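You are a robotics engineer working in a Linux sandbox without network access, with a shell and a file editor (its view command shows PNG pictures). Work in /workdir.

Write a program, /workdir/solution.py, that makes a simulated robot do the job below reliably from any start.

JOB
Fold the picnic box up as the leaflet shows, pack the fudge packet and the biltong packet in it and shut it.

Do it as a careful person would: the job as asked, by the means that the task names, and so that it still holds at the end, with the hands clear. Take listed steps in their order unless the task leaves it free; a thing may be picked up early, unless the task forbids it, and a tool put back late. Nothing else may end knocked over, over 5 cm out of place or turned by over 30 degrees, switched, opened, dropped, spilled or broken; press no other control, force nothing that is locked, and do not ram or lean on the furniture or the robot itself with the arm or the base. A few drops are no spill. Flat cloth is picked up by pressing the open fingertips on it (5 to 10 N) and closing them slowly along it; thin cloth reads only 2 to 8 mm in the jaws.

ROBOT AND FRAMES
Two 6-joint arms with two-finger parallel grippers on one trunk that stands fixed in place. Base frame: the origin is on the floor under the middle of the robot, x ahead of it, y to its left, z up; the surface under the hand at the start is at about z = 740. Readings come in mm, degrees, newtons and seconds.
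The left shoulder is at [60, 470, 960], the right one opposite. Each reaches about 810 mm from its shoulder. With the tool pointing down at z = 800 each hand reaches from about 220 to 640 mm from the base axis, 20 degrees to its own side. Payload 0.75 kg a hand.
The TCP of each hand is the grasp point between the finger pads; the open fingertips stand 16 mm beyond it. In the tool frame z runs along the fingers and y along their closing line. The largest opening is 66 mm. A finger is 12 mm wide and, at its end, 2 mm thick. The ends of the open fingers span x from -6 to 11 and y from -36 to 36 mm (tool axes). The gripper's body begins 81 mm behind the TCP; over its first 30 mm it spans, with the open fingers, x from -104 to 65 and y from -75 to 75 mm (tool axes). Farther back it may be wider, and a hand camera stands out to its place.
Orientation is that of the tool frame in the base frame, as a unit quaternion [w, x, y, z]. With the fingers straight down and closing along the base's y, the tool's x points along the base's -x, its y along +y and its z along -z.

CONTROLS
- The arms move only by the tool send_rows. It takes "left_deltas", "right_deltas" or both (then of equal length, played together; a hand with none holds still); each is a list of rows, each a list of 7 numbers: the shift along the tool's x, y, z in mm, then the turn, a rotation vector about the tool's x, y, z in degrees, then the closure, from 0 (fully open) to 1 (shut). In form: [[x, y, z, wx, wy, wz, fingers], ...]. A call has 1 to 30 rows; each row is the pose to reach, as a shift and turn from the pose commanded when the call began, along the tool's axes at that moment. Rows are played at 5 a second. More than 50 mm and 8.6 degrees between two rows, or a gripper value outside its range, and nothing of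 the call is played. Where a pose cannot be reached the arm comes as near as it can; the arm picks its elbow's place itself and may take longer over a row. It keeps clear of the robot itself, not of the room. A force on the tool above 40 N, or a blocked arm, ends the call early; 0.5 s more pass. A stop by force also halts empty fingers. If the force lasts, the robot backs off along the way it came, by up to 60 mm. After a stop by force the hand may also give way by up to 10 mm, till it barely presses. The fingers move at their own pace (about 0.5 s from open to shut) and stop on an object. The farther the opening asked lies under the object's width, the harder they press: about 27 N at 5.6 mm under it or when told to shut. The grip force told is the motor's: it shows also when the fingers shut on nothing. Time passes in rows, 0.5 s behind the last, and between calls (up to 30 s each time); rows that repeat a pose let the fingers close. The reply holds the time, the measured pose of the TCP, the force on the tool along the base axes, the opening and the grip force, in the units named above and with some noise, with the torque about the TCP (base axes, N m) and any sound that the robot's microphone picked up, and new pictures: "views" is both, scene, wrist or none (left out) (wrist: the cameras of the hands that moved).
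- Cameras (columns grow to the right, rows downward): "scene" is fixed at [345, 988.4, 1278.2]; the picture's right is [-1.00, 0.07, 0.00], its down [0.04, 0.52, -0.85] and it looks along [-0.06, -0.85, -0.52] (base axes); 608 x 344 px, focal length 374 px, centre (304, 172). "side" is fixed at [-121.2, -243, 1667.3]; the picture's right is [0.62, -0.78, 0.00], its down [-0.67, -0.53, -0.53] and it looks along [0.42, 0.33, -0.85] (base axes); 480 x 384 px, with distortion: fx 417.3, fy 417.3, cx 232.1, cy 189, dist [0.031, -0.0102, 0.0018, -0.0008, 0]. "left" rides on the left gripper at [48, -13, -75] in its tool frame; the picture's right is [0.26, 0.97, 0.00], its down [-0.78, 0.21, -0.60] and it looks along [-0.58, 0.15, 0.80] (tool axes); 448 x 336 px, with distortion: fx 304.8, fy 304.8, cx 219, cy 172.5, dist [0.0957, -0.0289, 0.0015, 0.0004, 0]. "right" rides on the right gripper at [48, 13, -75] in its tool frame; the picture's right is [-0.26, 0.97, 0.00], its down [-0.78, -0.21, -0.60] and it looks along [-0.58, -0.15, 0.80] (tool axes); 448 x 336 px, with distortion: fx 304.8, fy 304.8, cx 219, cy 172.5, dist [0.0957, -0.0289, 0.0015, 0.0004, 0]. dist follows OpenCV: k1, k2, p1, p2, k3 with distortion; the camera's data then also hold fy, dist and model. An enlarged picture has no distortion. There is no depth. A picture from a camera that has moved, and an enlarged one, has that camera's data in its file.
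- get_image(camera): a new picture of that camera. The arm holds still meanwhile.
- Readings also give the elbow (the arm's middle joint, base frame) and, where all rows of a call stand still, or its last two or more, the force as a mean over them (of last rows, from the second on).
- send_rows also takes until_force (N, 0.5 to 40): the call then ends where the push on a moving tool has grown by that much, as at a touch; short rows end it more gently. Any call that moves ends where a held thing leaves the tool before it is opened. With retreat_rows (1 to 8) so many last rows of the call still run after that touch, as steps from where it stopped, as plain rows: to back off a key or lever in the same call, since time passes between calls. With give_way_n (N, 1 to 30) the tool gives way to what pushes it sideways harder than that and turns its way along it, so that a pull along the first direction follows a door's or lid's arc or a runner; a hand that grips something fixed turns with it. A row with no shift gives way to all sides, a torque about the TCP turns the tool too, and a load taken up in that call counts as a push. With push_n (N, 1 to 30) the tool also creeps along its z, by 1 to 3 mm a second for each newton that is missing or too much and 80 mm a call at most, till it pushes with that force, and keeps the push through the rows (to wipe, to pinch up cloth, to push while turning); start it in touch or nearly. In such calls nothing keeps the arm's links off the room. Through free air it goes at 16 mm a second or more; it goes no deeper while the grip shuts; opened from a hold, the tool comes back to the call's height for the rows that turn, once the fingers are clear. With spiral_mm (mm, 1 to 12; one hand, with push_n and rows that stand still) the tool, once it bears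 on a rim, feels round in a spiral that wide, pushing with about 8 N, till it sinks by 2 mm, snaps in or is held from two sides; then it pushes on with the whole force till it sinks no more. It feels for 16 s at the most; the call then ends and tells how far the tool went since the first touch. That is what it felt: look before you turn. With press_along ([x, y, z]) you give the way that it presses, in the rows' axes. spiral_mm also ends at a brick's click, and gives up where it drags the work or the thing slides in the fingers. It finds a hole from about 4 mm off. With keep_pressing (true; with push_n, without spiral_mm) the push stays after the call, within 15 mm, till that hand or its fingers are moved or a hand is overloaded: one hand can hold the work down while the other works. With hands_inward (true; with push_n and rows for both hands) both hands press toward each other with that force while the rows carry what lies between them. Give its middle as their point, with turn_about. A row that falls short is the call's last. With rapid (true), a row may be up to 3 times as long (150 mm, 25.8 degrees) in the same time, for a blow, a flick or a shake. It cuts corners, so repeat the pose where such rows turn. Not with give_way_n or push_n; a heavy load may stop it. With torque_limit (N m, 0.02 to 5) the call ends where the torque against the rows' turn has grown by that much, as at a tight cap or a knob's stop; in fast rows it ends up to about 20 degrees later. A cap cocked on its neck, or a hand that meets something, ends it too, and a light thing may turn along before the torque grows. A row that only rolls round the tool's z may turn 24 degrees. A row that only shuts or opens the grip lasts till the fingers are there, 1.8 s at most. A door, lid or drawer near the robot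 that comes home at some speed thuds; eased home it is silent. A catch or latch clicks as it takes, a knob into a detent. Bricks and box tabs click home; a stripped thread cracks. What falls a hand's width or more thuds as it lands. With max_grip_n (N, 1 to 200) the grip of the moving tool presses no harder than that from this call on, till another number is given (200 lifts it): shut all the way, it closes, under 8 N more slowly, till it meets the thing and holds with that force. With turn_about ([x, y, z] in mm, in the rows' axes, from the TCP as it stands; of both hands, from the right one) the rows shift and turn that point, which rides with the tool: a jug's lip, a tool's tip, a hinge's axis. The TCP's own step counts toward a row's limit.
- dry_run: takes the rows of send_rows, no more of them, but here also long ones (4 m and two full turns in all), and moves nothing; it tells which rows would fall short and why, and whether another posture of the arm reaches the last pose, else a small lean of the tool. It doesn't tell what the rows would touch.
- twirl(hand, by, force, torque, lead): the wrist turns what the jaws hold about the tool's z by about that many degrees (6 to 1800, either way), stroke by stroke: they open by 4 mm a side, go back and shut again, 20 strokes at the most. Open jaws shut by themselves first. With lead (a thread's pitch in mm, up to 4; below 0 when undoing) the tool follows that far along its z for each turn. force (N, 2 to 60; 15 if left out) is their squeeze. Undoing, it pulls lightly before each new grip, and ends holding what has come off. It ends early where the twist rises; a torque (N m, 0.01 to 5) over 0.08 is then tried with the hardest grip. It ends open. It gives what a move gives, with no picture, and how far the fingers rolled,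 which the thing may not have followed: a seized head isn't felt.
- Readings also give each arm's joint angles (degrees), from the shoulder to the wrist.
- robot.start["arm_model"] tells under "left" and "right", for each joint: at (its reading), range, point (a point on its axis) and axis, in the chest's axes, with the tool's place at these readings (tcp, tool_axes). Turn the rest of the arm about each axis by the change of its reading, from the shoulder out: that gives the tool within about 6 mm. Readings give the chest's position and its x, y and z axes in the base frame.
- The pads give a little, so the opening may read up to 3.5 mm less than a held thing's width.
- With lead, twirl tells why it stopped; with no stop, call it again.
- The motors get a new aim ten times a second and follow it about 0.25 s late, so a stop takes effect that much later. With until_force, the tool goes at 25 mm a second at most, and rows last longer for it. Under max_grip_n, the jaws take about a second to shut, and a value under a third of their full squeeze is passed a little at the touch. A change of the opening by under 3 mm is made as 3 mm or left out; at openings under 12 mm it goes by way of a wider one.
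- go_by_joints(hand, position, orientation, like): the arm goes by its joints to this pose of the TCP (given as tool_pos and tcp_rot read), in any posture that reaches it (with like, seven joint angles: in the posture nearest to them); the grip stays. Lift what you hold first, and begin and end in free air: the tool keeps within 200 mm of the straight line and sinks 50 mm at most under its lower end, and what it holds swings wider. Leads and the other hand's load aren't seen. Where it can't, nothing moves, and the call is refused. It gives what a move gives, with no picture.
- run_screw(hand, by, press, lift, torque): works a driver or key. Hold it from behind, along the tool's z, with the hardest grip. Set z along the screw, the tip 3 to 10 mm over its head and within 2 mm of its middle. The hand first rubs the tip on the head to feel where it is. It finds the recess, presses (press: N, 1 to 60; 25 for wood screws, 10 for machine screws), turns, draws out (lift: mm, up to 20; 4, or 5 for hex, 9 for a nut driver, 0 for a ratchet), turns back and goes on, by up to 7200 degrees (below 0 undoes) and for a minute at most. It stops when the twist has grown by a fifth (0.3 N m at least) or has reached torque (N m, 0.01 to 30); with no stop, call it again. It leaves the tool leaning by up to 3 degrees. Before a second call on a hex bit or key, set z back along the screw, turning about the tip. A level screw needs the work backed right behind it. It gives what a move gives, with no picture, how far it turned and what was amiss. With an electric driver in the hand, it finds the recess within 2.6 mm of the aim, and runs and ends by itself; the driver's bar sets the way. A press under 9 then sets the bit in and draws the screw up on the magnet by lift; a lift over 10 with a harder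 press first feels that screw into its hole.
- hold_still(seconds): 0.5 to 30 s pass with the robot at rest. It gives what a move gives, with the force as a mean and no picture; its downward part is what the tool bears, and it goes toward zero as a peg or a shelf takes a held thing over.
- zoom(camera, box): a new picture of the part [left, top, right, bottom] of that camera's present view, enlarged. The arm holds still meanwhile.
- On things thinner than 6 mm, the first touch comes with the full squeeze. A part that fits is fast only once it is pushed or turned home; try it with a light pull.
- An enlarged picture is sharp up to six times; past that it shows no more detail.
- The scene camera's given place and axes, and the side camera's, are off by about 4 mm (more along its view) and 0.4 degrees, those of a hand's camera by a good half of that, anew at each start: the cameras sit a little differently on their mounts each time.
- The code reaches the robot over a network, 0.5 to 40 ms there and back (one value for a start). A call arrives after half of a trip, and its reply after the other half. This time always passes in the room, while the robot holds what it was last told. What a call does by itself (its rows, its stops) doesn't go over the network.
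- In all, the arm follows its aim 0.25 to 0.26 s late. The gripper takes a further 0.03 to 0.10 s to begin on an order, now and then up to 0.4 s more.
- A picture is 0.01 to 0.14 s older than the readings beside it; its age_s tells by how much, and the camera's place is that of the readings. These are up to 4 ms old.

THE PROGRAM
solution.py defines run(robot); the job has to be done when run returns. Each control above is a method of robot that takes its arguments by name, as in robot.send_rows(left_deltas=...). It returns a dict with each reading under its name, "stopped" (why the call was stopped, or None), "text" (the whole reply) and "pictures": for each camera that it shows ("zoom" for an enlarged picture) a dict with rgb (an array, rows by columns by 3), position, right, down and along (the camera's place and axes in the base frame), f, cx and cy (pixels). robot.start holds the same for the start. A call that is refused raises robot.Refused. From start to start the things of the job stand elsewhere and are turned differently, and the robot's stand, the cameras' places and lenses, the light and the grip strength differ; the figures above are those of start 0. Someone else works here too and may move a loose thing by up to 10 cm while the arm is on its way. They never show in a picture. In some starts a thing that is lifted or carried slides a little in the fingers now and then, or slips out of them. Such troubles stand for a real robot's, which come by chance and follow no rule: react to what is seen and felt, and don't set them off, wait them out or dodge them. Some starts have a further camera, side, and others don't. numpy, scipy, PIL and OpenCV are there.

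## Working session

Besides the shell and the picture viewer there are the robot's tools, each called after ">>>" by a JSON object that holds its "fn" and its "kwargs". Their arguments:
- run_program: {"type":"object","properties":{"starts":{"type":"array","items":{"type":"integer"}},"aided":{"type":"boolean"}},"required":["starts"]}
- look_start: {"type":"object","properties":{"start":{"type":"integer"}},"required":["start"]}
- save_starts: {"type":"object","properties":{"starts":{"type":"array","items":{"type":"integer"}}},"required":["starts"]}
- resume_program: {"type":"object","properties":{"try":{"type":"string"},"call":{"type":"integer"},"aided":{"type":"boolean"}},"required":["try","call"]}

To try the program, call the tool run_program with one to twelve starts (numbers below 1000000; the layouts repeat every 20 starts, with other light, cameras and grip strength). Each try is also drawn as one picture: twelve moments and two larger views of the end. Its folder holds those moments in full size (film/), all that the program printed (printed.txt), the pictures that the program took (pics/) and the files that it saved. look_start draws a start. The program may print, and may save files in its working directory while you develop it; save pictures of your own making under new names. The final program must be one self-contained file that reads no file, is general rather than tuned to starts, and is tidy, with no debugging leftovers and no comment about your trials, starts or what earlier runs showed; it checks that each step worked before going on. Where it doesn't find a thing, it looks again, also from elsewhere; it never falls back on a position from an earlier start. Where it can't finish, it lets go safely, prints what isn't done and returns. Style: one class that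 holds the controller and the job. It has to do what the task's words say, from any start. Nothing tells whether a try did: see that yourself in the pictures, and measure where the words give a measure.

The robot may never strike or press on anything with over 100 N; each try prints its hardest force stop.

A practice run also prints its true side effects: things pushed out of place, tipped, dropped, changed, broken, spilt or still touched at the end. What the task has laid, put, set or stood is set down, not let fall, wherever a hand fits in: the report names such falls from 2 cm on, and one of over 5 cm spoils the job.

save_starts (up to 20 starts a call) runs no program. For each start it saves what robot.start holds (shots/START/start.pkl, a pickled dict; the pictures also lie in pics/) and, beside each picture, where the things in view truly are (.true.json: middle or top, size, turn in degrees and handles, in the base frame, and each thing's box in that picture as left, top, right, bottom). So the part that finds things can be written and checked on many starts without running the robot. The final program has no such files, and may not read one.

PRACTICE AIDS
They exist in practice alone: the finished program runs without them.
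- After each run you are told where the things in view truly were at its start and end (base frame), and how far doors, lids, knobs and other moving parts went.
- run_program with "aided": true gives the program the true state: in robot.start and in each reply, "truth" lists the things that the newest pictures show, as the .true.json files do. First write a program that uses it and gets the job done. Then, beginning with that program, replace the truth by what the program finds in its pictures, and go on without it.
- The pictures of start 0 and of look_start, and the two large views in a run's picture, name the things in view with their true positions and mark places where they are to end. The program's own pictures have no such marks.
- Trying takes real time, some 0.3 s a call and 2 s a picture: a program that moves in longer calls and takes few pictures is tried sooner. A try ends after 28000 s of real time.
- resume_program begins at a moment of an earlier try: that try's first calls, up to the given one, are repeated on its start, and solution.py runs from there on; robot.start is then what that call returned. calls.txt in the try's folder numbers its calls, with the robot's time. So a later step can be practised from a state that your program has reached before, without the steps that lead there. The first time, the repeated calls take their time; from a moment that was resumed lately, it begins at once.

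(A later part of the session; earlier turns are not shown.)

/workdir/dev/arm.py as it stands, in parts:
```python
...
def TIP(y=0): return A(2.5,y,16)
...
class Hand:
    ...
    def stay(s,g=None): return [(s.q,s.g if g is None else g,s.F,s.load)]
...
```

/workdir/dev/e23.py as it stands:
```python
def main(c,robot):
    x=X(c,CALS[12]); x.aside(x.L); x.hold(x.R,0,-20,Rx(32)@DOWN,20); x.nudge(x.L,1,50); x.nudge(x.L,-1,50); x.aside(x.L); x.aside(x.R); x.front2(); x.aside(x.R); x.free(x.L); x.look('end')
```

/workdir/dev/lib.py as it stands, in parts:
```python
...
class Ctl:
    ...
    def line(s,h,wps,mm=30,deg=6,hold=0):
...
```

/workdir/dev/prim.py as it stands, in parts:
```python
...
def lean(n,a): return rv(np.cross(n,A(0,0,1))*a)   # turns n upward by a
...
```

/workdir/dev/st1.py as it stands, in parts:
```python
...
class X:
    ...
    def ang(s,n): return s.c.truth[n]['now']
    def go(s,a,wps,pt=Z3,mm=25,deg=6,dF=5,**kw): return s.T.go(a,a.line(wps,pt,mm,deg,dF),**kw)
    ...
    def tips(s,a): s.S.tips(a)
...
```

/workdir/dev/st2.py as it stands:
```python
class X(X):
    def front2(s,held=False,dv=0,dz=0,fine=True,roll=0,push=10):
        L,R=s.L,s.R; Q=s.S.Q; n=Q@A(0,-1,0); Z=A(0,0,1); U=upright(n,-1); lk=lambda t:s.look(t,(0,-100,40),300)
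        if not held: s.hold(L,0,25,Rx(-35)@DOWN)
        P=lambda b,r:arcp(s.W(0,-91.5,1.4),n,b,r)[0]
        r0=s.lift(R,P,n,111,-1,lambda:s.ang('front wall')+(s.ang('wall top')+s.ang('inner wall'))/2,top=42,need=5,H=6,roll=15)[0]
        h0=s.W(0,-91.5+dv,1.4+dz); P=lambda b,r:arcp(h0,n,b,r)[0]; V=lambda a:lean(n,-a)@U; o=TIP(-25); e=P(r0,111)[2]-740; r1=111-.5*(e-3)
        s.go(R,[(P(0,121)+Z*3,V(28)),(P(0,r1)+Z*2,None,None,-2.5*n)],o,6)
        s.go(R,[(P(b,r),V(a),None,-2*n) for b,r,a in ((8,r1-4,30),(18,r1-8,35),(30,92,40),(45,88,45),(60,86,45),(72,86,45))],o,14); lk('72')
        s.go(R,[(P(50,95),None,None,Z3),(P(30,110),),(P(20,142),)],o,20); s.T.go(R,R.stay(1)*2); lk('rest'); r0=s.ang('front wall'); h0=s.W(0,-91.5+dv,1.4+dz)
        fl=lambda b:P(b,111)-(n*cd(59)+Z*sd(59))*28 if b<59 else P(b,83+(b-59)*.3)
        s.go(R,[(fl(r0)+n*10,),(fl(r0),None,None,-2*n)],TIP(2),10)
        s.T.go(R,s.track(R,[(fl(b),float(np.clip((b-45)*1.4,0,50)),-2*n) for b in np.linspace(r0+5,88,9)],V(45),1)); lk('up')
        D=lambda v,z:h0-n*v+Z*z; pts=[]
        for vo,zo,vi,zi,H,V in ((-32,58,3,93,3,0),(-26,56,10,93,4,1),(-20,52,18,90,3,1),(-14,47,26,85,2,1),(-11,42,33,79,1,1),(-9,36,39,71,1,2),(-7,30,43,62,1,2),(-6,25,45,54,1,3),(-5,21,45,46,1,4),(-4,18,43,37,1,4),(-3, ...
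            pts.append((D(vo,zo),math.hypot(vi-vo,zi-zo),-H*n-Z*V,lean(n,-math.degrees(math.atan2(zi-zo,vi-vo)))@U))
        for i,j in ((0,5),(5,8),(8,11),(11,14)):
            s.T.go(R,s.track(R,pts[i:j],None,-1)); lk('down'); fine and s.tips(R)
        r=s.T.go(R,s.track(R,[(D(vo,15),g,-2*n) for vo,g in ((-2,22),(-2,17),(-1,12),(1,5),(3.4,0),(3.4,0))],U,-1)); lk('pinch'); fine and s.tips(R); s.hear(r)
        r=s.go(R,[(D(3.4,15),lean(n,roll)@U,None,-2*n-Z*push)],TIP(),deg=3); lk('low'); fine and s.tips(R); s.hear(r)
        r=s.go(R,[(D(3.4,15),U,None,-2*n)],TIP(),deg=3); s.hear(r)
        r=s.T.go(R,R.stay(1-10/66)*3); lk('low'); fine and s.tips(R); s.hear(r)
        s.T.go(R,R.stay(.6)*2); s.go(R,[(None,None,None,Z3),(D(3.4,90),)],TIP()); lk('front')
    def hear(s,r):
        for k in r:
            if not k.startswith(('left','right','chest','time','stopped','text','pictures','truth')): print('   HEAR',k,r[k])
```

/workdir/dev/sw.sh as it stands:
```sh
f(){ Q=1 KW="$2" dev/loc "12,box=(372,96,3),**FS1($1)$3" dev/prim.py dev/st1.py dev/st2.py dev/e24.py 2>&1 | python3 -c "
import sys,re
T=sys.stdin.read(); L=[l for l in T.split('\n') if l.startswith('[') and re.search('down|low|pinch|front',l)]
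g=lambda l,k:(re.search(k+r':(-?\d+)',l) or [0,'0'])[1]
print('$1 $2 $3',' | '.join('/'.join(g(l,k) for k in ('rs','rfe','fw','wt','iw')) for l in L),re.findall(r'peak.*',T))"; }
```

>>> {"fn": "resume_program", "kwargs": {"try": "032_start12", "call": 127, "aided": true}}

```text
start 12: the program ran to its end; ended at 280 s after 35 calls; force stops 1, the hardest at 42 N; side effects: none; picture: runs/039_start12/film.png
truly, at the start (base frame, mm): picnic box middle [375.0, 124.0, 741.0], turned 8.0 degrees; fudge packet middle [304.0, -193.0, 751.0], turned -94.0 degrees; picnic box inside top [375.0, 126.0, 743.0], turned 8.0 degrees; biltong packet middle [424.0, -258.0, 751.0], turned 177.0 degrees; picnic box left side middle [263.0, 109.0, 741.0], turned to 0.0 degrees (shut 90.0, open 0.0); picnic box front wall middle [391.0, 7.0, 741.0], turned to -0.0 degrees (shut 90.0, open 0.0); picnic box left front ear middle [279.0, -7.0, 741.0], turned to -0.0 degrees (shut 90.0, open 0.0); picnic box wall top middle [395.0, -22.0, 741.0], turned to -0.0 degrees (shut 90.0, open 0.0); picnic box inner wall middle [399.0, -52.0, 741.0], turned to -0.0 degrees (shut 90.0, open 0.0); picnic box right side middle [487.0, 140.0, 741.0], turned to 0.0 degrees (shut 90.0, open 0.0); picnic box back wall middle [359.0, 242.0, 741.0], turned to -0.0 degrees (shut 90.0, open 0.0); picnic box right front ear middle [503.0, 23.0, 741.0], turned to -0.0 degrees (shut 90.0, open 0.0); picnic box left back ear middle [247.0, 225.0, 741.0], turned to 0.0 degrees (shut 90.0, open 0.0); picnic box right back ear middle [471.0, 256.0, 741.0], turned to 0.0 degrees (shut 90.0, open 0.0); picnic box lid middle [344.0, 354.0, 741.0], turned to 0.0 degrees (shut 90.0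, open 0.0); soap mould leaflet middle [676.0, -126.0, 873.0], turned 90.0 degrees
truly, at the end (base frame, mm): picnic box middle [373.0, 96.0, 741.0], turned 4.0 degrees; fudge packet middle [304.0, -193.0, 751.0], turned -94.0 degrees; picnic box inside top [373.0, 98.0, 743.0], turned 4.0 degrees; biltong packet middle [424.0, -258.0, 751.0], turned 177.0 degrees; picnic box inner wall middle [387.0, -81.0, 748.0], turned to -1.3 degrees (shut 90.0, open 0.0); picnic box wall top middle [385.0, -51.0, 747.0], turned to -1.4 degrees (shut 90.0, open 0.0); picnic box front wall middle [382.0, -22.0, 744.0], turned to 5.3 degrees (shut 90.0, open 0.0); picnic box left back ear middle [308.0, 173.0, 769.0], turned to 102.2 degrees (shut 90.0, open 0.0); picnic box right back ear middle [426.0, 184.0, 770.0], turned to 98.2 degrees (shut 90.0, open 0.0); picnic box back wall middle [364.0, 214.0, 742.0], turned to 0.0 degrees (shut 90.0, open 0.0); picnic box left side middle [286.0, 89.0, 768.0], turned to 87.6 degrees (shut 90.0, open 0.0); picnic box right side middle [461.0, 103.0, 768.0], turned to 86.8 degrees (shut 90.0, open 0.0); picnic box right front ear middle [439.0, 17.0, 770.0], turned to 97.8 degrees (shut 90.0, open 0.0); picnic box left front ear middle [321.0, 8.0, 769.0], turned to 98.3 degrees (shut 90.0, open 0.0); picnic box lid middle [355.0, 327.0, 742.0], turned to -0.0 degrees (shut 90.0, open 0.0); picnic box left lid wing middle [253.0, 322.0, 742.0], turned to 0.0 degrees (shut 90.0, open 0.0)
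truly, parts that move: picnic box left side turns from 90 (shut) to 0 (open) degrees: 0 at the start, 0 to 88.5 on the way, 87.6 at the end; picnic box front wall turns from 90 (shut) to 0 (open) degrees: -0 at the start, -0 to 5.3 on the way, 5.3 at the end; picnic box left front ear turns from 90 (shut) to 0 (open) degrees: -0 at the start, -0 to 98.3 on the way, 98.3 at the end; picnic box wall top turns from 90 (shut) to 0 (open) degrees: -0 at the start, -1.4 to 0.1 on the way, -1.4 at the end; picnic box inner wall turns from 90 (shut) to 0 (open) degrees: -0 at the start, -1.3 to -0 on the way, -1.3 at the end; picnic box right side turns from 90 (shut) to 0 (open) degrees: 0 at the start, 0 to 89 on the way, 86.8 at the end; picnic box back wall turns from 90 (shut) to 0 (open) degrees: -0 at the start, -0 to -0 on the way, 0 at the end; picnic box right front ear turns from 90 (shut) to 0 (open) degrees: -0 at the start, -0 to 97.9 on the way, 97.8 at the end
```

```bash
cd /workdir; dev/show 4 0.6 8
```

```text
[139] nudge t=246.8 ls:80 lfe:98 rs:87 rfe:98 lbe:102 rbe:98 [373.0, 96.0, 741.0] 5.0 0
[144] nudge t=252.5 ls:88 lfe:98 rs:87 rfe:98 lbe:102 rbe:98 [373.0, 95.0, 741.0] 5.0 0
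   stroke from 0.05 to 42: off -18.9 gf 0.1 tip [ -11.5 -156.1   77.2]
[160] lift t=277.3 ls:88 fw:5 lfe:98 wt:-1 iw:-1 rs:87 rfe:98 lbe:102 rbe:98 [373.0, 96.0, 741.0] 5.0 0
STOPPED stopped in row 6 (left hand): the force on the tool passed its limit at 42 N (the readings
Traceback (most recent call last):
  File "solution.py", line 528, in run
    try: main(c,robot)
         ~~~~^^^^^^^^^
  File "solution.py", line 523, in main
    x=X(c,CALS[12]); x.aside(x.L); x.hold(x.R,0,-20,Rx(32)@DOWN,20); x.nudge(x.L,1,50); x.nudge(x.L,-1,50); x.aside(x.L); x.aside(x.R); x.front2(); x.aside(x.R); x.free(x.L); x.look('end')
                                                                                                                                        ~~~~~~~~^^
  File "solution.py", line 501, in front2
    r0=s.lift(R,P,n,111,-1,lambda:s.ang('front wall')+(s.ang('wall top')+s.ang('inner wall'))/2,top=42,need=5,H=6,roll=15)[0]
       ~~~~~~^^^^^^^^^^^^^^^^^^^^^^^^^^^^^^^^^^^^^^^^^^^^^^^^^^^^^^^^^^^^^^^^^^^^^^^^^^^^^^^^^^^^^^^^^^^^^^^^^^^^^^^^^^^^^
  File "solution.py", line 407, in lift
    s.stroke(a,P,n,Ln,o,r,top,H)
    ~~~~~~~~^^^^^^^^^^^^^^^^^^^^
  File "solution.py", line 398, in stroke
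    V=7 if z<.5 else 1; s.go(a,[(e-Z*h,None,None,-H*n*.5-V*Z),(None,None,None,-H*n-V*Z),(None,None,None,-H*n)],o,3,dF=3)
                        ~~~~^^^^^^^^^^^^^^^^^^^^^^^^^^^^^^^^^^^^^^^^^^^^^^^^^^^^^^^^^^^^^^^^^^^^^^^^^^^^^^^^^^^^^^^^^^^^
  File "solution.py", line 352, in go
    def go(s,a,wps,pt=Z3,mm=25,deg=6,dF=5,**kw): return s.T.go(a,a.line(wps,pt,mm,deg,dF),**kw)
                                                        ~~~~~~^^^^^^^^^^^^^^^^^^^^^^^^^^^^^^^^^
  File "solution.py", line 284, in go
    def go(s,a,path,**kw): return s.run(**{a.h[0].upper():path},**kw)
                                  ~~~~~^^^^^^^^^^^^^^^^^^^^^^^^^^^^^^
  File "solution.py", line 282, in run
    if r['stopped']: raise RuntimeError(r['stopped'])
                     ^^^^^^^^^^^^^^^^^^^^^^^^^^^^^^^^
RuntimeError: stopped in row 6 (left hand): the force on the tool passed its limit at 42 N (the readings are from after the stop); the commanded pose is now the measured one
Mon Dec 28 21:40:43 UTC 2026
```

View /workdir/dev/m.png

```text
The path /workdir/dev/m.png does not exist. Please provide a valid path.
```

```bash
cd /workdir; sed -i 's/s.hold(L,0,25,Rx(-35)@DOWN)/s.hold(L,0,20,Rx(-35)@DOWN,18)/' dev/st2.py; dev/rs 032_start12 127 dev/arm.py dev/prim.py dev/st1.py dev/st2.py dev/e23.py
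```

```text
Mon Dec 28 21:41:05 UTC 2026
```

>>> {"fn": "resume_program", "kwargs": {"try": "032_start12", "call": 127, "aided": true}}

```text
start 12: the program ran to its end; ended at 318 s after 73 calls; force stops 0; side effects: none; picture: runs/040_start12/film.png
truly, at the start (base frame, mm): picnic box middle [375.0, 124.0, 741.0], turned 8.0 degrees; fudge packet middle [304.0, -193.0, 751.0], turned -94.0 degrees; picnic box inside top [375.0, 126.0, 743.0], turned 8.0 degrees; biltong packet middle [424.0, -258.0, 751.0], turned 177.0 degrees; picnic box left side middle [263.0, 109.0, 741.0], turned to 0.0 degrees (shut 90.0, open 0.0); picnic box front wall middle [391.0, 7.0, 741.0], turned to -0.0 degrees (shut 90.0, open 0.0); picnic box left front ear middle [279.0, -7.0, 741.0], turned to -0.0 degrees (shut 90.0, open 0.0); picnic box wall top middle [395.0, -22.0, 741.0], turned to -0.0 degrees (shut 90.0, open 0.0); picnic box inner wall middle [399.0, -52.0, 741.0], turned to -0.0 degrees (shut 90.0, open 0.0); picnic box right side middle [487.0, 140.0, 741.0], turned to 0.0 degrees (shut 90.0, open 0.0); picnic box back wall middle [359.0, 242.0, 741.0], turned to -0.0 degrees (shut 90.0, open 0.0); picnic box right front ear middle [503.0, 23.0, 741.0], turned to -0.0 degrees (shut 90.0, open 0.0); picnic box left back ear middle [247.0, 225.0, 741.0], turned to 0.0 degrees (shut 90.0, open 0.0); picnic box right back ear middle [471.0, 256.0, 741.0], turned to 0.0 degrees (shut 90.0, open 0.0); picnic box lid middle [344.0, 354.0, 741.0], turned to 0.0 degrees (shut 90.0, open 0.0); soap mould leaflet middle [676.0, -126.0, 873.0], turned 90.0 degrees
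truly, at the end (base frame, mm): picnic box middle [373.0, 97.0, 742.0], turned 5.0 degrees; fudge packet middle [304.0, -193.0, 751.0], turned -94.0 degrees; picnic box inside top [373.0, 99.0, 743.0], turned 5.0 degrees; biltong packet middle [424.0, -258.0, 751.0], turned 177.0 degrees; picnic box left back ear middle [307.0, 174.0, 769.0], turned to 102.2 degrees (shut 90.0, open 0.0); picnic box right back ear middle [425.0, 186.0, 770.0], turned to 98.2 degrees (shut 90.0, open 0.0); picnic box left side middle [286.0, 90.0, 768.0], turned to 87.0 degrees (shut 90.0, open 0.0); picnic box right side middle [461.0, 105.0, 768.0], turned to 86.8 degrees (shut 90.0, open 0.0); picnic box wall top middle [384.0, -27.0, 786.0], turned to 36.2 degrees (shut 90.0, open 0.0); picnic box back wall middle [363.0, 215.0, 741.0], turned to -0.0 degrees (shut 90.0, open 0.0); picnic box inner wall middle [382.0, -4.0, 802.0], turned to 64.2 degrees (shut 90.0, open 0.0); picnic box left front ear middle [322.0, 4.0, 770.0], turned to 89.0 degrees (shut 90.0, open 0.0); picnic box right front ear middle [439.0, 14.0, 770.0], turned to 89.0 degrees (shut 90.0, open 0.0); picnic box front wall middle [383.0, -10.0, 762.0], turned to 51.4 degrees (shut 90.0, open 0.0); picnic box lid middle [353.0, 328.0, 741.0], turned to 0.0 degrees (shut 90.0, open 0.0); picnic box left lid wing middle [251.0, 322.0, 742.0], turned to 0.0 degrees (shut 90.0, open 0.0)
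truly, parts that move: picnic box left side turns from 90 (shut) to 0 (open) degrees: 0 at the start, 0 to 89.4 on the way, 87 at the end; picnic box front wall turns from 90 (shut) to 0 (open) degrees: -0 at the start, -0 to 90.9 on the way, 51.4 at the end; picnic box left front ear turns from 90 (shut) to 0 (open) degrees: -0 at the start, -0 to 102.6 on the way, 89 at the end; picnic box wall top turns from 90 (shut) to 0 (open) degrees: -0 at the start, -1.4 to 69.6 on the way, 36.2 at the end; picnic box inner wall turns from 90 (shut) to 0 (open) degrees: -0 at the start, -1.2 to 112.5 on the way, 64.2 at the end; picnic box right side turns from 90 (shut) to 0 (open) degrees: 0 at the start, 0 to 88.2 on the way, 86.8 at the end; picnic box back wall turns from 90 (shut) to 0 (open) degrees: -0 at the start, -0 to -0 on the way, -0 at the end; picnic box right front ear turns from 90 (shut) to 0 (open) degrees: -0 at the start, -0 to 98.2 on the way, 89 at the end
```

```bash
cd /workdir; dev/show 4 0.6 8
```

```text
[139] nudge t=246.8 ls:80 lfe:98 rs:85 rfe:98 lbe:102 rbe:98 [373.0, 96.0, 741.0] 5.0 0
[144] nudge t=252.5 ls:88 lfe:98 rs:85 rfe:98 lbe:102 rbe:98 [372.0, 96.0, 741.0] 5.0 0
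   stroke from 0.05 to 42: off -19.4 gf 0.0 tip [ -11.3 -155.5   77.4]
[160] lift t=276.9 ls:87 fw:5 lfe:98 wt:-1 iw:-1 rs:85 rfe:98 lbe:102 rbe:98 [373.0, 96.0, 741.0] 5.0 0
   stroke from 3.5 to 42: off -7.7 gf 1.8 tip [  -2.1 -167.2   69.2]
[165] lift t=284.6 ls:87 fw:13 lfe:98 wt:1 iw:1 rs:85 rfe:98 lbe:102 rbe:98 [373.0, 96.0, 741.0] 5.0 0
[168] 72 t=289.3 ls:87 fw:68 lfe:98 wt:6 iw:5 rs:85 rfe:98 lbe:102 rbe:98 [373.0, 96.0, 741.0] 5.0 0
[171] rest t=292.2 ls:87 fw:30 lfe:98 wt:1 iw:1 rs:85 rfe:98 lbe:102 rbe:98 [373.0, 96.0, 741.0] 4.0 0
[174] up t=296.5 ls:87 fw:86 lfe:98 wt:4 iw:4 rs:85 rfe:98 lbe:102 rbe:98 [373.0, 96.0, 741.0] 4.0 0
[176] down t=298.1 ls:87 fw:91 lfe:102 wt:39 iw:13 rs:85 rfe:98 lbe:102 rbe:98 [373.0, 96.0, 741.0] 4.0 0
    right +y [ -1.9 -55.9  82.6] -y [ -1.4 -99.4  45.5] F [-4.7 -3.8  3.5] T [12.3  4.1  8. ] gap 57.2 gf 0.1 dq [-0.2  0.1  0.2 -0.5 -0.2  0.3]
[178] down t=299.2 ls:87 fw:91 lfe:103 wt:70 iw:20 rs:86 rfe:98 lbe:102 rbe:98 [373.0, 96.0, 741.0] 4.0 0
    right +y [ -1.2 -45.2  57. ] -y [ -0.9 -97.3  27. ] F [-3.9 -5.6  5.7] T [19.1  0.6  6. ] gap 60.1 gf 0.5 dq [ 0.1  0.   0.1 -0.6 -0.4  0.2]
STOPPED stopped in row 3 (right hand): the held thing left the tool; the commanded pose is now the
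[181] down t=301.9 ls:87 fw:90 lfe:93 wt:67 iw:63 rs:87 rfe:93 lbe:102 rbe:98 [373.0, 96.0, 741.0] 4.0 0
    right +y [  0.  -51.5  30.3] -y [  0.3 -92.2  17.5] F [ 0.5 -1.1  3.1] T [ 0.3 -9.   9. ] gap 42.7 gf 1.5 dq [ 0.  -0.2  0.4 -0.4 -0.   0.1]
STOPPED stopped in row 3 (right hand): the held thing left the tool; the commanded pose is now the
[184] down t=304.3 ls:87 fw:89 lfe:91 wt:64 iw:89 rs:87 rfe:90 lbe:102 rbe:98 [373.0, 96.0, 741.0] 5.0 0
    right +y [ -0.1 -63.9  20.2] -y [ -0.1 -91.8  19.3] F [-3.  -7.2  2.2] T [-3.5  6.3  9. ] gap 27.9 gf 2.9 dq [ 0.2  0.   0.5 -0.8 -0.2  0.4]
[186] pinch t=306.5 ls:88 fw:90 lfe:90 wt:68 iw:112 rs:88 rfe:90 lbe:102 rbe:98 [373.0, 97.0, 741.0] 5.0 0
    right +y [  0.5 -83.4  19. ] -y [  0.4 -91.8  18.9] F [ 4.   3.3 -1.3] T [-12.7  -7.9   3. ] gap 8.4 gf 20.8 dq [ 0.2  0.1  0.2 -0.4  0.1  0.2]
[188] low t=307.4 ls:88 fw:90 lfe:90 wt:68 iw:112 rs:88 rfe:90 lbe:102 rbe:98 [373.0, 97.0, 741.0] 5.0 0
    right +y [  0.2 -83.1  18.8] -y [  0.2 -91.5  18.7] F [ 2.2  0.9 13.9] T [-24.6  28.3   2. ] gap 8.4 gf 20.5 dq [ 0.2  0.6 -0.8 -0.7  1.1  0.4]
[191] low t=309.7 ls:88 fw:90 lfe:90 wt:61 iw:111 rs:88 rfe:90 lbe:102 rbe:98 [373.0, 97.0, 741.0] 5.0 0
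    right +y [  0.7 -79.   21.8] -y [  0.7 -92.6  21.5] F [ 3.9  3.9 -2.1] T [1.4 4.9 3. ] gap 13.6 gf 2.4 dq [ 0.2  0.6 -0.2 -0.7  0.7  0.5]
[194] front t=312.4 ls:88 fw:51 lfe:89 wt:36 iw:64 rs:87 rfe:89 lbe:102 rbe:98 [373.0, 97.0, 741.0] 5.0 0
[200] end t=317.8 ls:87 fw:51 lfe:89 wt:36 iw:64 rs:87 rfe:89 lbe:102 rbe:98 [373.0, 97.0, 742.0] 5.0 0
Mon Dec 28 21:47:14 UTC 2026
```

```bash
cd /workdir; python3 - <<'E'
s=open('dev/st2.py').read()
i=s.index("        r=s.go(R,[(D(3.4,15),lean(n,roll)"); j=s.index("        s.T.go(R,R.stay(.6)*2)")
s=s[:i]+"""        for grip,push in ((14,10),(14,16),(14,22),(10,22),(7,22),(5,20),(14,27)):
            r=s.go(R,[(D(3.4,13),U,None,-2*n-Z*push)],TIP(),max_grip_n=grip); lk(f'low {grip} {push}'); fine and s.tips(R); s.hear(r)
            if s.ang('wall top')>86: break
        s.go(R,[(D(3.4,13),U,None,-2*n)],TIP(),max_grip_n=200); lk('low')
"""+s[j:]
s=s.replace("H=6,roll=15)","H=6,roll=15)").replace("need=5,","need=3,")
open('dev/st2.py','w').write(s)
E
. dev/sw.sh; f 86,98 "{}" ",mu_f=2,mu_c=.8"; dev/rs 032_start12 127 dev/arm.py dev/prim.py dev/st1.py dev/st2.py dev/e23.py
```

```text
86,98 {} ,mu_f=2,mu_c=.8 86/98/91/43/9 | 86/98/91/72/17 | 87/94/91/72/54 | 88/93/90/74/78 | 89/90/90/93/87 | 90/90/90/92/88 | 90/90/90/94/87 | 89/90/89/92/88 ['peak 34 {}']
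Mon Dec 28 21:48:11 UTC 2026
```

>>> {"fn": "resume_program", "kwargs": {"try": "032_start12", "call": 127, "aided": true}}

```text
start 12: the program ran to its end; ended at 321 s after 83 calls; force stops 0; side effects: none; picture: runs/041_start12/film.png
truly, at the start (base frame, mm): picnic box middle [375.0, 124.0, 741.0], turned 8.0 degrees; fudge packet middle [304.0, -193.0, 751.0], turned -94.0 degrees; picnic box inside top [375.0, 126.0, 743.0], turned 8.0 degrees; biltong packet middle [424.0, -258.0, 751.0], turned 177.0 degrees; picnic box left side middle [263.0, 109.0, 741.0], turned to 0.0 degrees (shut 90.0, open 0.0); picnic box front wall middle [391.0, 7.0, 741.0], turned to -0.0 degrees (shut 90.0, open 0.0); picnic box left front ear middle [279.0, -7.0, 741.0], turned to -0.0 degrees (shut 90.0, open 0.0); picnic box wall top middle [395.0, -22.0, 741.0], turned to -0.0 degrees (shut 90.0, open 0.0); picnic box inner wall middle [399.0, -52.0, 741.0], turned to -0.0 degrees (shut 90.0, open 0.0); picnic box right side middle [487.0, 140.0, 741.0], turned to 0.0 degrees (shut 90.0, open 0.0); picnic box back wall middle [359.0, 242.0, 741.0], turned to -0.0 degrees (shut 90.0, open 0.0); picnic box right front ear middle [503.0, 23.0, 741.0], turned to -0.0 degrees (shut 90.0, open 0.0); picnic box left back ear middle [247.0, 225.0, 741.0], turned to 0.0 degrees (shut 90.0, open 0.0); picnic box right back ear middle [471.0, 256.0, 741.0], turned to 0.0 degrees (shut 90.0, open 0.0); picnic box lid middle [344.0, 354.0, 741.0], turned to 0.0 degrees (shut 90.0, open 0.0); soap mould leaflet middle [676.0, -126.0, 873.0], turned 90.0 degrees
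truly, at the end (base frame, mm): picnic box middle [374.0, 95.0, 742.0], turned 5.0 degrees; fudge packet middle [304.0, -193.0, 751.0], turned -94.0 degrees; picnic box inside top [374.0, 97.0, 743.0], turned 5.0 degrees; biltong packet middle [424.0, -258.0, 751.0], turned 177.0 degrees; picnic box left back ear middle [308.0, 172.0, 769.0], turned to 102.2 degrees (shut 90.0, open 0.0); picnic box right back ear middle [426.0, 184.0, 770.0], turned to 98.2 degrees (shut 90.0, open 0.0); picnic box left side middle [287.0, 88.0, 768.0], turned to 87.1 degrees (shut 90.0, open 0.0); picnic box right side middle [462.0, 103.0, 768.0], turned to 86.8 degrees (shut 90.0, open 0.0); picnic box wall top middle [385.0, -29.0, 787.0], turned to 36.8 degrees (shut 90.0, open 0.0); picnic box back wall middle [364.0, 213.0, 741.0], turned to -0.0 degrees (shut 90.0, open 0.0); picnic box inner wall middle [383.0, -5.0, 801.0], turned to 65.8 degrees (shut 90.0, open 0.0); picnic box left front ear middle [323.0, 2.0, 769.0], turned to 89.0 degrees (shut 90.0, open 0.0); picnic box right front ear middle [440.0, 12.0, 770.0], turned to 89.0 degrees (shut 90.0, open 0.0); picnic box front wall middle [383.0, -12.0, 762.0], turned to 51.5 degrees (shut 90.0, open 0.0); picnic box lid middle [355.0, 326.0, 741.0], turned to 0.0 degrees (shut 90.0, open 0.0); picnic box left lid wing middle [252.0, 321.0, 742.0], turned to 0.0 degrees (shut 90.0, open 0.0)
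truly, parts that move: picnic box left side turns from 90 (shut) to 0 (open) degrees: 0 at the start, 0 to 88.7 on the way, 87.1 at the end; picnic box front wall turns from 90 (shut) to 0 (open) degrees: -0 at the start, -0 to 90.7 on the way, 51.5 at the end; picnic box left front ear turns from 90 (shut) to 0 (open) degrees: -0 at the start, -0 to 98.3 on the way, 89 at the end; picnic box wall top turns from 90 (shut) to 0 (open) degrees: -0 at the start, -0 to 75.6 on the way, 36.8 at the end; picnic box inner wall turns from 90 (shut) to 0 (open) degrees: -0 at the start, -0 to 111.6 on the way, 65.8 at the end; picnic box right side turns from 90 (shut) to 0 (open) degrees: 0 at the start, 0 to 88.4 on the way, 86.8 at the end; picnic box back wall turns from 90 (shut) to 0 (open) degrees: -0 at the start, -0 to -0 on the way, -0 at the end; picnic box right front ear turns from 90 (shut) to 0 (open) degrees: -0 at the start, -0 to 98 on the way, 89 at the end
```

```bash
cd /workdir; dev/show 4 0.6 8
```

```text
[139] nudge t=246.8 ls:80 lfe:98 rs:87 rfe:98 lbe:102 rbe:98 [373.0, 95.0, 741.0] 5.0 0
[144] nudge t=252.5 ls:88 lfe:98 rs:87 rfe:98 lbe:102 rbe:98 [373.0, 95.0, 741.0] 5.0 0
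   stroke from 0.05 to 42: off -18.2 gf 0.1 tip [  -9.8 -156.8   77.5]
[160] lift t=277.2 ls:87 fw:1 lfe:98 rs:87 rfe:98 lbe:102 rbe:98 [374.0, 95.0, 741.0] 5.0 0
   stroke from 0.9500000000000001 to 42: off -8.5 gf 0.8 tip [  -2.6 -166.5   73.8]
[165] lift t=284.9 ls:87 fw:12 lfe:98 wt:1 iw:1 rs:87 rfe:98 lbe:102 rbe:98 [374.0, 95.0, 741.0] 5.0 0
[168] 72 t=289.8 ls:87 fw:68 lfe:98 wt:6 iw:5 rs:87 rfe:98 lbe:102 rbe:98 [374.0, 95.0, 741.0] 4.0 0
[171] rest t=292.7 ls:87 fw:30 lfe:98 wt:1 iw:1 rs:87 rfe:98 lbe:102 rbe:98 [374.0, 95.0, 741.0] 4.0 0
[174] up t=296.9 ls:87 fw:86 lfe:98 wt:4 iw:4 rs:87 rfe:98 lbe:102 rbe:98 [374.0, 95.0, 741.0] 4.0 0
[176] down t=298.5 ls:87 fw:91 lfe:98 wt:40 iw:13 rs:87 rfe:98 lbe:102 rbe:98 [374.0, 95.0, 741.0] 4.0 0
    right +y [ -2.2 -55.4  82.8] -y [ -1.7 -98.9  45.7] F [-4.1 -4.3  3.5] T [11.4  5.2 10. ] gap 57.2 gf 0.5 dq [-0.3  0.1  0.1 -0.5 -0.  -0. ]
[178] down t=299.6 ls:87 fw:91 lfe:98 wt:76 iw:14 rs:87 rfe:98 lbe:102 rbe:98 [374.0, 95.0, 741.0] 4.0 0
    right +y [ -2.1 -44.2  56.8] -y [ -1.5 -96.6  26.8] F [-4.1 -4.3  4.6] T [13.8 -3.   6. ] gap 60.3 gf 0.4 dq [-0.1 -0.1  0.3 -0.4 -0.5  0.1]
[180] down t=300.8 ls:87 fw:91 lfe:94 wt:68 iw:57 rs:87 rfe:94 lbe:102 rbe:98 [374.0, 95.0, 741.0] 4.0 0
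    right +y [  0.2 -50.3  34. ] -y [  0.5 -92.   20.8] F [-2.1 -4.   5.1] T [20.2  2.5  3. ] gap 43.8 gf 0.2 dq [-0.   0.1  0.4 -0.3 -0.2 -0.3]
STOPPED stopped in row 3 (right hand): the held thing left the tool; the commanded pose is now the
[183] down t=303.2 ls:87 fw:90 lfe:92 wt:64 iw:87 rs:87 rfe:92 lbe:102 rbe:98 [374.0, 96.0, 741.0] 5.0 0
    right +y [  0.3 -63.7  20.6] -y [  0.4 -92.1  19.8] F [ 3.2 -0.3  6.6] T [-24.3   9.    6. ] gap 28.4 gf 4.9 dq [-0.   0.2  0.3 -0.1  0.2 -0. ]
[185] pinch t=305.4 ls:88 fw:90 lfe:90 wt:69 iw:111 rs:88 rfe:90 lbe:102 rbe:98 [374.0, 96.0, 741.0] 5.0 0
    right +y [  0.3 -83.4  19.5] -y [  0.2 -92.   19.5] F [ 3.7  1.1 -2.2] T [-15.6  -6.7  -7. ] gap 8.6 gf 15.3 dq [ 0.1  0.3  0.1 -0.3  0.2  0.2]
[187] low 14 10 t=306.3 ls:88 fw:90 lfe:90 wt:68 iw:111 rs:88 rfe:90 lbe:102 rbe:98 [374.0, 96.0, 741.0] 5.0 0
    right +y [  0.2 -83.   19.3] -y [  0.1 -91.6  19.1] F [-0.6 -2.7 15.6] T [-17.2   9.5   3. ] gap 8.6 gf 15.4 dq [ 0.2  0.5 -0.  -0.5  0.2  0.3]
[189] low 14 16 t=307.3 ls:88 fw:90 lfe:90 wt:68 iw:112 rs:88 rfe:90 lbe:102 rbe:98 [374.0, 96.0, 741.0] 5.0 0
    right +y [  0.2 -82.9  19.2] -y [  0.1 -91.5  19. ] F [ 1.1 -1.2 20.6] T [-24.5  18.2  -4. ] gap 8.6 gf 15.4 dq [ 0.2  0.5  0.  -0.5  0.2  0.3]
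[191] low 14 22 t=308.2 ls:88 fw:90 lfe:90 wt:68 iw:112 rs:88 rfe:90 lbe:102 rbe:98 [374.0, 96.0, 741.0] 5.0 0
    right +y [  0.2 -83.   18.3] -y [  0.1 -91.8  18.1] F [-0.1 -3.1 23.4] T [-18.8  14.7   2. ] gap 8.8 gf 16.2 dq [ 0.2  0.4 -0.1 -0.5  0.3  0.3]
[193] low 10 22 t=309.0 ls:88 fw:90 lfe:90 wt:68 iw:112 rs:88 rfe:90 lbe:102 rbe:98 [374.0, 96.0, 741.0] 5.0 0
    right +y [  0.2 -83.1  17.4] -y [  0.1 -91.7  17.2] F [ 0.5 -2.1 23.8] T [-13.7  15.3  -2. ] gap 8.6 gf 15.0 dq [ 0.2  0.3 -0.1 -0.5  0.4  0.3]
[195] low 7 22 t=309.7 ls:88 fw:90 lfe:90 wt:68 iw:112 rs:88 rfe:90 lbe:102 rbe:98 [374.0, 96.0, 741.0] 5.0 0
    right +y [  0.2 -83.1  17.1] -y [  0.1 -91.7  16.9] F [-0.3 -1.4 23. ] T [-12.5  17.2   1. ] gap 8.6 gf 15.1 dq [ 0.2  0.3 -0.1 -0.5  0.5  0.3]
[197] low 5 20 t=310.5 ls:88 fw:90 lfe:90 wt:68 iw:112 rs:88 rfe:90 lbe:102 rbe:98 [374.0, 96.0, 741.0] 5.0 0
    right +y [  0.2 -83.3  17.2] -y [  0.2 -91.9  17. ] F [ 2.1 -1.2 13.1] T [-1.5 -5.9  6. ] gap 8.6 gf 15.7 dq [ 0.2  0.4 -0.2 -0.5  0.5  0.3]
[199] low 14 27 t=311.5 ls:88 fw:90 lfe:90 wt:68 iw:112 rs:88 rfe:90 lbe:102 rbe:98 [374.0, 96.0, 741.0] 5.0 0
    right +y [ -0.  -83.   13.6] -y [ -0.1 -91.8  13.5] F [ 3.4  1.1 24.1] T [-9.  11.8  3. ] gap 8.8 gf 16.4 dq [ 0.2  0.2 -0.6 -0.7  1.3  0.4]
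[201] low t=313.3 ls:88 fw:90 lfe:90 wt:68 iw:112 rs:88 rfe:90 lbe:102 rbe:98 [374.0, 96.0, 741.0] 5.0 0
[204] front t=315.9 ls:88 fw:52 lfe:89 wt:37 iw:66 rs:87 rfe:89 lbe:102 rbe:98 [374.0, 96.0, 741.0] 5.0 0
[210] end t=321.5 ls:87 fw:52 lfe:89 wt:37 iw:66 rs:87 rfe:89 lbe:102 rbe:98 [374.0, 95.0, 742.0] 5.0 0
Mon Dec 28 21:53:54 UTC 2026
```

```bash
cd /workdir; cat dev/geo.py | head -50; python3 -c "
import cv2; print(cv2.imread('dev/blank_raw.png').shape)"; ls runs/041_start12/pics
```

```text
import pickle, json, glob, numpy as np, cv2, sys
sys.path.insert(0,'dev')
from lib import *
# average truth in box frame
acc={}
for s in range(20):
    th={}
    for f in glob.glob(f'shots/{s}/pics/*.true.json'):
        for t in json.load(open(f))['things']: th[t['name']]=t
    B=A(*th['picnic box']['centre'])
    ds=[]
    for n,sg in (('picnic box lid',1),('picnic box lid flap',1),('picnic box inner wall',-1),('picnic box front wall',-1)):
        if n in th: ds.append(sg*(A(*th[n]['centre'])-B))
    d=np.sum(ds,0); yaw=np.degrees(np.arctan2(-d[0],d[1])); Q=Rz(yaw)
    if s==6: B6,Q6=B,Q; print(yaw)
    for n,t in th.items():
        if n.startswith('picnic box ') and 'leaflet' not in n:
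            for k in ('centre','pivot','top'):
                if k in t: acc.setdefault((n,k),[]).append(Q.T@(A(*t[k])-B))
            if 'handles' in t: acc.setdefault((n,'h'),[]).append(Q.T@(A(*t['handles'][0])-B))
            if 'axis' in t: acc.setdefault((n,'axis'),[]).append(Q.T@(A(*t['axis'])))
for k in sorted(acc): print(k,np.mean(acc[k],0),len(acc[k]))
log=pickle.load(open('runs/003_start6/log.pkl','rb'))
zs=[r['pictures']['zoom'] for r in log if 'zoom' in r.get('pictures',{})][:11]
S=3
us=np.arange(-160,160,1/S); vs=np.arange(-220,380,1/S)
U,V=np.meshgrid(us,vs,indexing='ij')
P=B6+np.stack([U,V,0*U+2],-1)@Q6.T
out=np.zeros(U.shape+(3,),np.uint8); best=np.zeros(U.shape)
for i,c in enumerate(zs):
    d=P-c['position']; z=d@c['along']
    x=c['cx']+c['f']*(d@c['right'])/z; y=c['cy']+c['f']*(d@c['down'])/z
    h,w=c['rgb'].shape[:2]
    m=np.minimum(np.minimum(x,w-x),np.minimum(y,h-y))*(1 if i else 0.01)
    im=cv2.remap(c['rgb'],(x-.5).astype('f'),(y-.5).astype('f'),cv2.INTER_CUBIC)
    sel=m>best; out[sel]=im[sel]; best[sel]=m[sel]
cv2.imwrite('dev/blank_raw.png',out[...,::-1])
for u in range(-160,160,20):
    cv2.putText(out,str(u),(0,(u+160)*S+4),0,0.4,(0,0,255))
    for v in range(-220,380,20): cv2.circle(out,((v+220)*S,(u+160)*S),1,(0,0,255),-1)
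for v in range(-220,380,20): cv2.putText(out,str(v),((v+220)*S-10,12),0,0.4,(0,0,255))
cv2.imwrite('dev/blank.png',out[...,::-1])
(960, 1800, 3)
170_zoom.json
170_zoom.png
176_zoom.json
176_zoom.png
193_zoom.json
193_zoom.png
199_zoom.json
199_zoom.png
202_zoom.json
202_zoom.png
205_zoom.json
205_zoom.png
208_zoom.json
208_zoom.png
211_zoom.json
211_zoom.png
213_zoom.json
213_zoom.png
215_zoom.json
215_zoom.png
218_zoom.json
218_zoom.png
220_zoom.json
220_zoom.png
222_zoom.json
222_zoom.png
224_zoom.json
224_zoom.png
226_zoom.json
226_zoom.png
228_zoom.json
228_zoom.png
230_zoom.json
230_zoom.png
232_zoom.json
232_zoom.png
234_zoom.json
234_zoom.png
236_zoom.json
236_zoom.png
240_zoom.json
240_zoom.png
246_zoom.json
246_zoom.png
```

```bash
cd /workdir; python3 - <<'E'
import cv2,numpy as np
b=cv2.imread('dev/blank_raw.png')
c=cv2.resize(b[(160-95)*3:(160+95)*3,(220-110)*3:(220-65)*3],None,fx=4,fy=1.3,interpolation=cv2.INTER_CUBIC)
for v in range(-110,-65,5): cv2.line(c,((v+110)*12,0),((v+110)*12,15),(0,0,255)); cv2.putText(c,str(v),((v+110)*12,28),0,.35,(0,0,255))
z=cv2.imread('runs/041_start12/pics/234_zoom.png'); z=cv2.resize(z[80:320,280:560],None,fx=3.09,fy=741/240,interpolation=cv2.INTER_CUBIC)
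cv2.imwrite('dev/m.png',np.hstack([c[:741],z[:741]]))
E
```

```text
(no output)
```

View /workdir/dev/m.png

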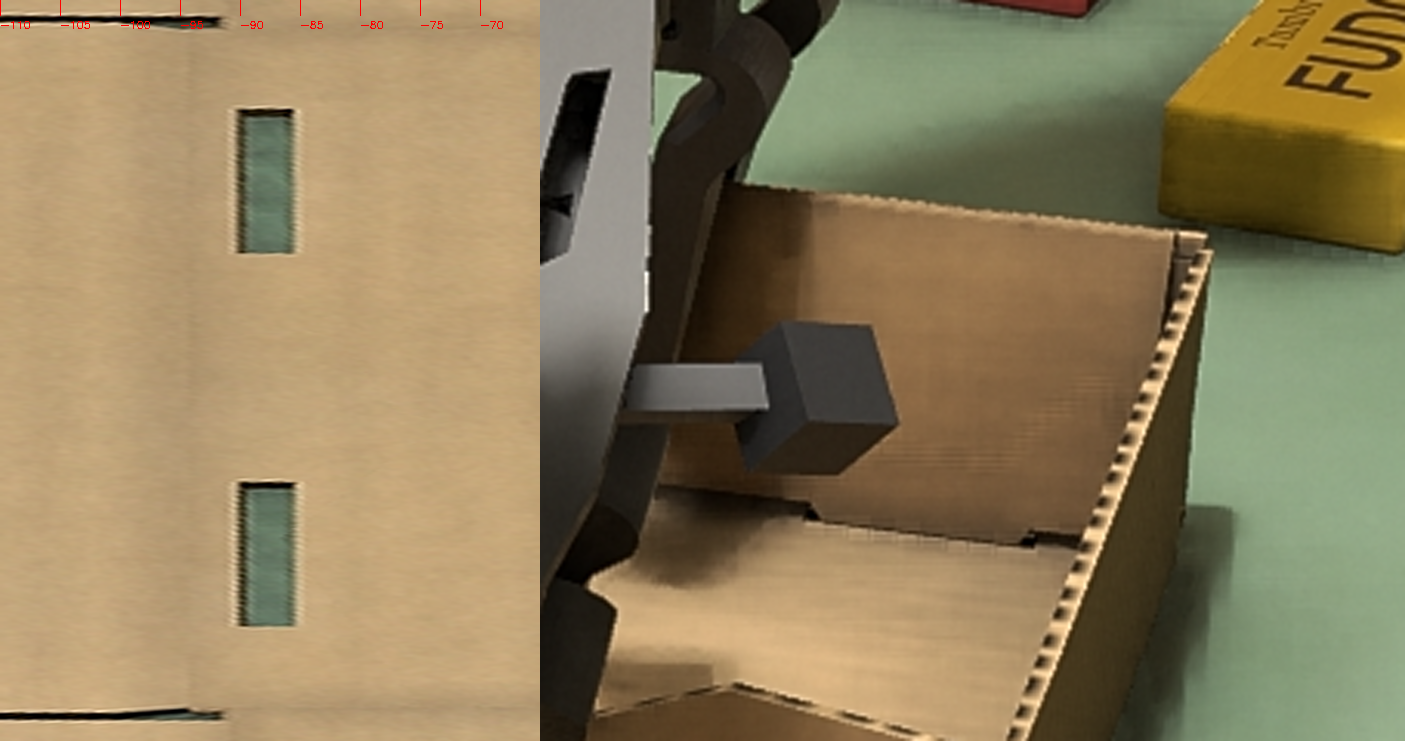

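```bash
cd /workdir; cat > dev/tab.py <<'E'
import pickle,sys,numpy as np
for run in sys.argv[1:]:
    L=pickle.load(open(f'/workdir/runs/{run}/log.pkl','rb')); c0=L[0].get('call0',0)
    for i,r in enumerate(L):
        T={t['name'][11:]:t for t in r.get('truth',[]) or []}
        if 'time' in r and all(k in T for k in ('front wall','wall top','inner wall')) and T['inner wall']['now']>60:
            a=np.radians(np.cumsum([T[k]['now'] for k in ('front wall','wall top','inner wall')])); l=np.array([53,6.8,54])
            print(run,i+c0,[T[k]['now'] for k in ('front wall','wall top','inner wall','left side','right side','left front ear','right front ear') if k in T],'v %.2f z %.2f'%(-(l*np.cos(a)).sum(),1.4+(l*np.sin(a)).sum()),r['right_finger_gap'],r['right_grasp_force'])
E
python3 dev/tab.py 040_start12 041_start12; python3 - <<'E'
import json,glob,numpy as np
acc={}
for s in range(20):
    th={}
    for f in glob.glob(f'/workdir/shots/{s}/pics/*.true.json'):
        for t in json.load(open(f))['things']: th[t['name']]=t
    B=np.array(th['picnic box']['centre'])
    for n in ('front wall','wall top','inner wall','back wall','lid','lid flap','right side','right front ear','right back ear','right lid wing'):
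        t=th.get('picnic box '+n)
        if t:
            ax=np.array(th['picnic box front wall']['axis']) if 'picnic box front wall' in th else None
            acc.setdefault(n,[]).append([np.linalg.norm((np.array(t[k] if k!='handles' else t[k][0])-B)[:2]) for k in ('pivot','centre','handles')]+[t['pivot'][2],t['handles'][0][2]])
for n,v in acc.items(): print(n,np.mean(v,0).round(2),np.std(v,0).round(2),len(v))
E
```

```text
040_start12 179 [90.3, 67.3, 63.2, 86.9, 87.0, 93.4, 93.4] v 47.44 z 21.71 42.5 1.3
040_start12 180 [90.3, 67.3, 62.8, 86.9, 87.0, 93.4, 93.4] v 47.69 z 21.99 42.7 1.5
040_start12 182 [89.5, 64.1, 88.9, 87.2, 87.5, 91.0, 90.5] v 30.56 z 9.52 27.9 2.6
040_start12 183 [89.4, 64.2, 88.8, 87.2, 87.4, 90.9, 90.5] v 30.55 z 9.57 27.9 2.9
040_start12 185 [90.1, 68.1, 111.8, 88.0, 88.2, 89.9, 89.9] v 6.41 z 2.93 8.4 20.8
040_start12 187 [90.1, 67.5, 112.4, 88.0, 88.2, 89.8, 89.7] v 6.38 z 2.99 8.4 20.5
040_start12 189 [90.1, 67.5, 112.5, 88.0, 88.2, 89.7, 89.7] v 6.29 z 2.99 8.4 20.4
040_start12 190 [89.7, 60.6, 111.9, 87.9, 88.0, 89.6, 89.6] v 12.96 z 4.27 13.6 2.4
040_start12 192 [87.9, 56.0, 95.1, 87.8, 87.8, 89.4, 89.4] v 31.36 z 12.08 26.6 1.3
040_start12 193 [51.4, 36.2, 64.2, 87.6, 86.8, 89.0, 89.0] v 14.24 z 75.13 26.4 0.0
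040_start12 195 [51.4, 36.2, 64.2, 87.6, 86.8, 89.0, 89.0] v 14.24 z 75.13 26.4 0.0
040_start12 196 [51.4, 36.2, 64.2, 87.6, 86.8, 89.0, 89.0] v 14.24 z 75.13 26.4 0.1
040_start12 197 [51.4, 36.2, 64.2, 87.6, 86.8, 89.0, 89.0] v 14.24 z 75.13 26.4 0.0
040_start12 198 [51.4, 36.2, 64.2, 87.4, 86.8, 89.0, 89.0] v 14.24 z 75.13 26.4 0.0
040_start12 199 [51.4, 36.2, 64.2, 87.0, 86.8, 89.0, 89.0] v 14.24 z 75.13 26.4 0.1
041_start12 181 [90.1, 64.3, 88.1, 87.2, 87.4, 91.8, 91.5] v 31.16 z 9.44 27.7 2.5
041_start12 182 [90.5, 64.4, 87.3, 87.2, 87.4, 92.4, 92.2] v 31.81 z 9.52 28.4 4.9
041_start12 184 [90.0, 68.8, 111.1, 87.9, 88.2, 90.0, 89.9] v 6.43 z 2.86 8.6 15.3
041_start12 186 [90.1, 68.5, 111.4, 88.0, 88.3, 89.9, 89.9] v 6.42 z 2.88 8.6 15.4
041_start12 188 [90.1, 68.5, 111.5, 88.0, 88.3, 89.9, 89.8] v 6.33 z 2.88 8.6 15.4
041_start12 190 [90.1, 68.5, 111.5, 88.0, 88.3, 89.8, 89.7] v 6.33 z 2.88 8.8 16.2
041_start12 192 [90.0, 68.5, 111.5, 88.0, 88.3, 89.7, 89.7] v 6.33 z 2.89 8.6 15.0
041_start12 194 [90.0, 68.5, 111.5, 88.0, 88.3, 89.7, 89.6] v 6.33 z 2.89 8.6 15.1
041_start12 196 [90.0, 68.5, 111.5, 88.0, 88.3, 89.6, 89.6] v 6.33 z 2.89 8.6 15.7
041_start12 198 [90.0, 68.5, 111.5, 88.0, 88.3, 89.6, 89.6] v 6.33 z 2.89 8.8 16.4
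041_start12 200 [90.0, 68.4, 111.6, 88.1, 88.3, 89.6, 89.6] v 6.32 z 2.90 8.6 15.5
041_start12 202 [88.7, 59.4, 101.1, 87.9, 88.0, 89.5, 89.5] v 23.75 z 7.50 26.8 0.6
041_start12 203 [51.6, 36.8, 65.9, 87.6, 86.8, 89.0, 89.0] v 15.55 z 73.15 26.4 0.1
041_start12 205 [51.6, 36.8, 65.9, 87.6, 86.8, 89.0, 89.0] v 15.55 z 73.15 26.4 0.0
041_start12 206 [51.6, 36.8, 65.9, 87.6, 86.8, 89.0, 89.0] v 15.55 z 73.15 26.4 0.1
041_start12 207 [51.6, 36.8, 65.9, 87.6, 86.8, 89.0, 89.0] v 15.55 z 73.15 26.4 0.1
041_start12 208 [51.5, 36.8, 65.8, 87.6, 86.8, 89.0, 89.0] v 15.38 z 73.26 26.4 0.1
041_start12 209 [51.5, 36.8, 65.8, 87.1, 86.8, 89.0, 89.0] v 15.38 z 73.26 26.4 0.0Traceback (most recent call last):
  File "<stdin>", line 12, in <module>
KeyError: 'handles'
```

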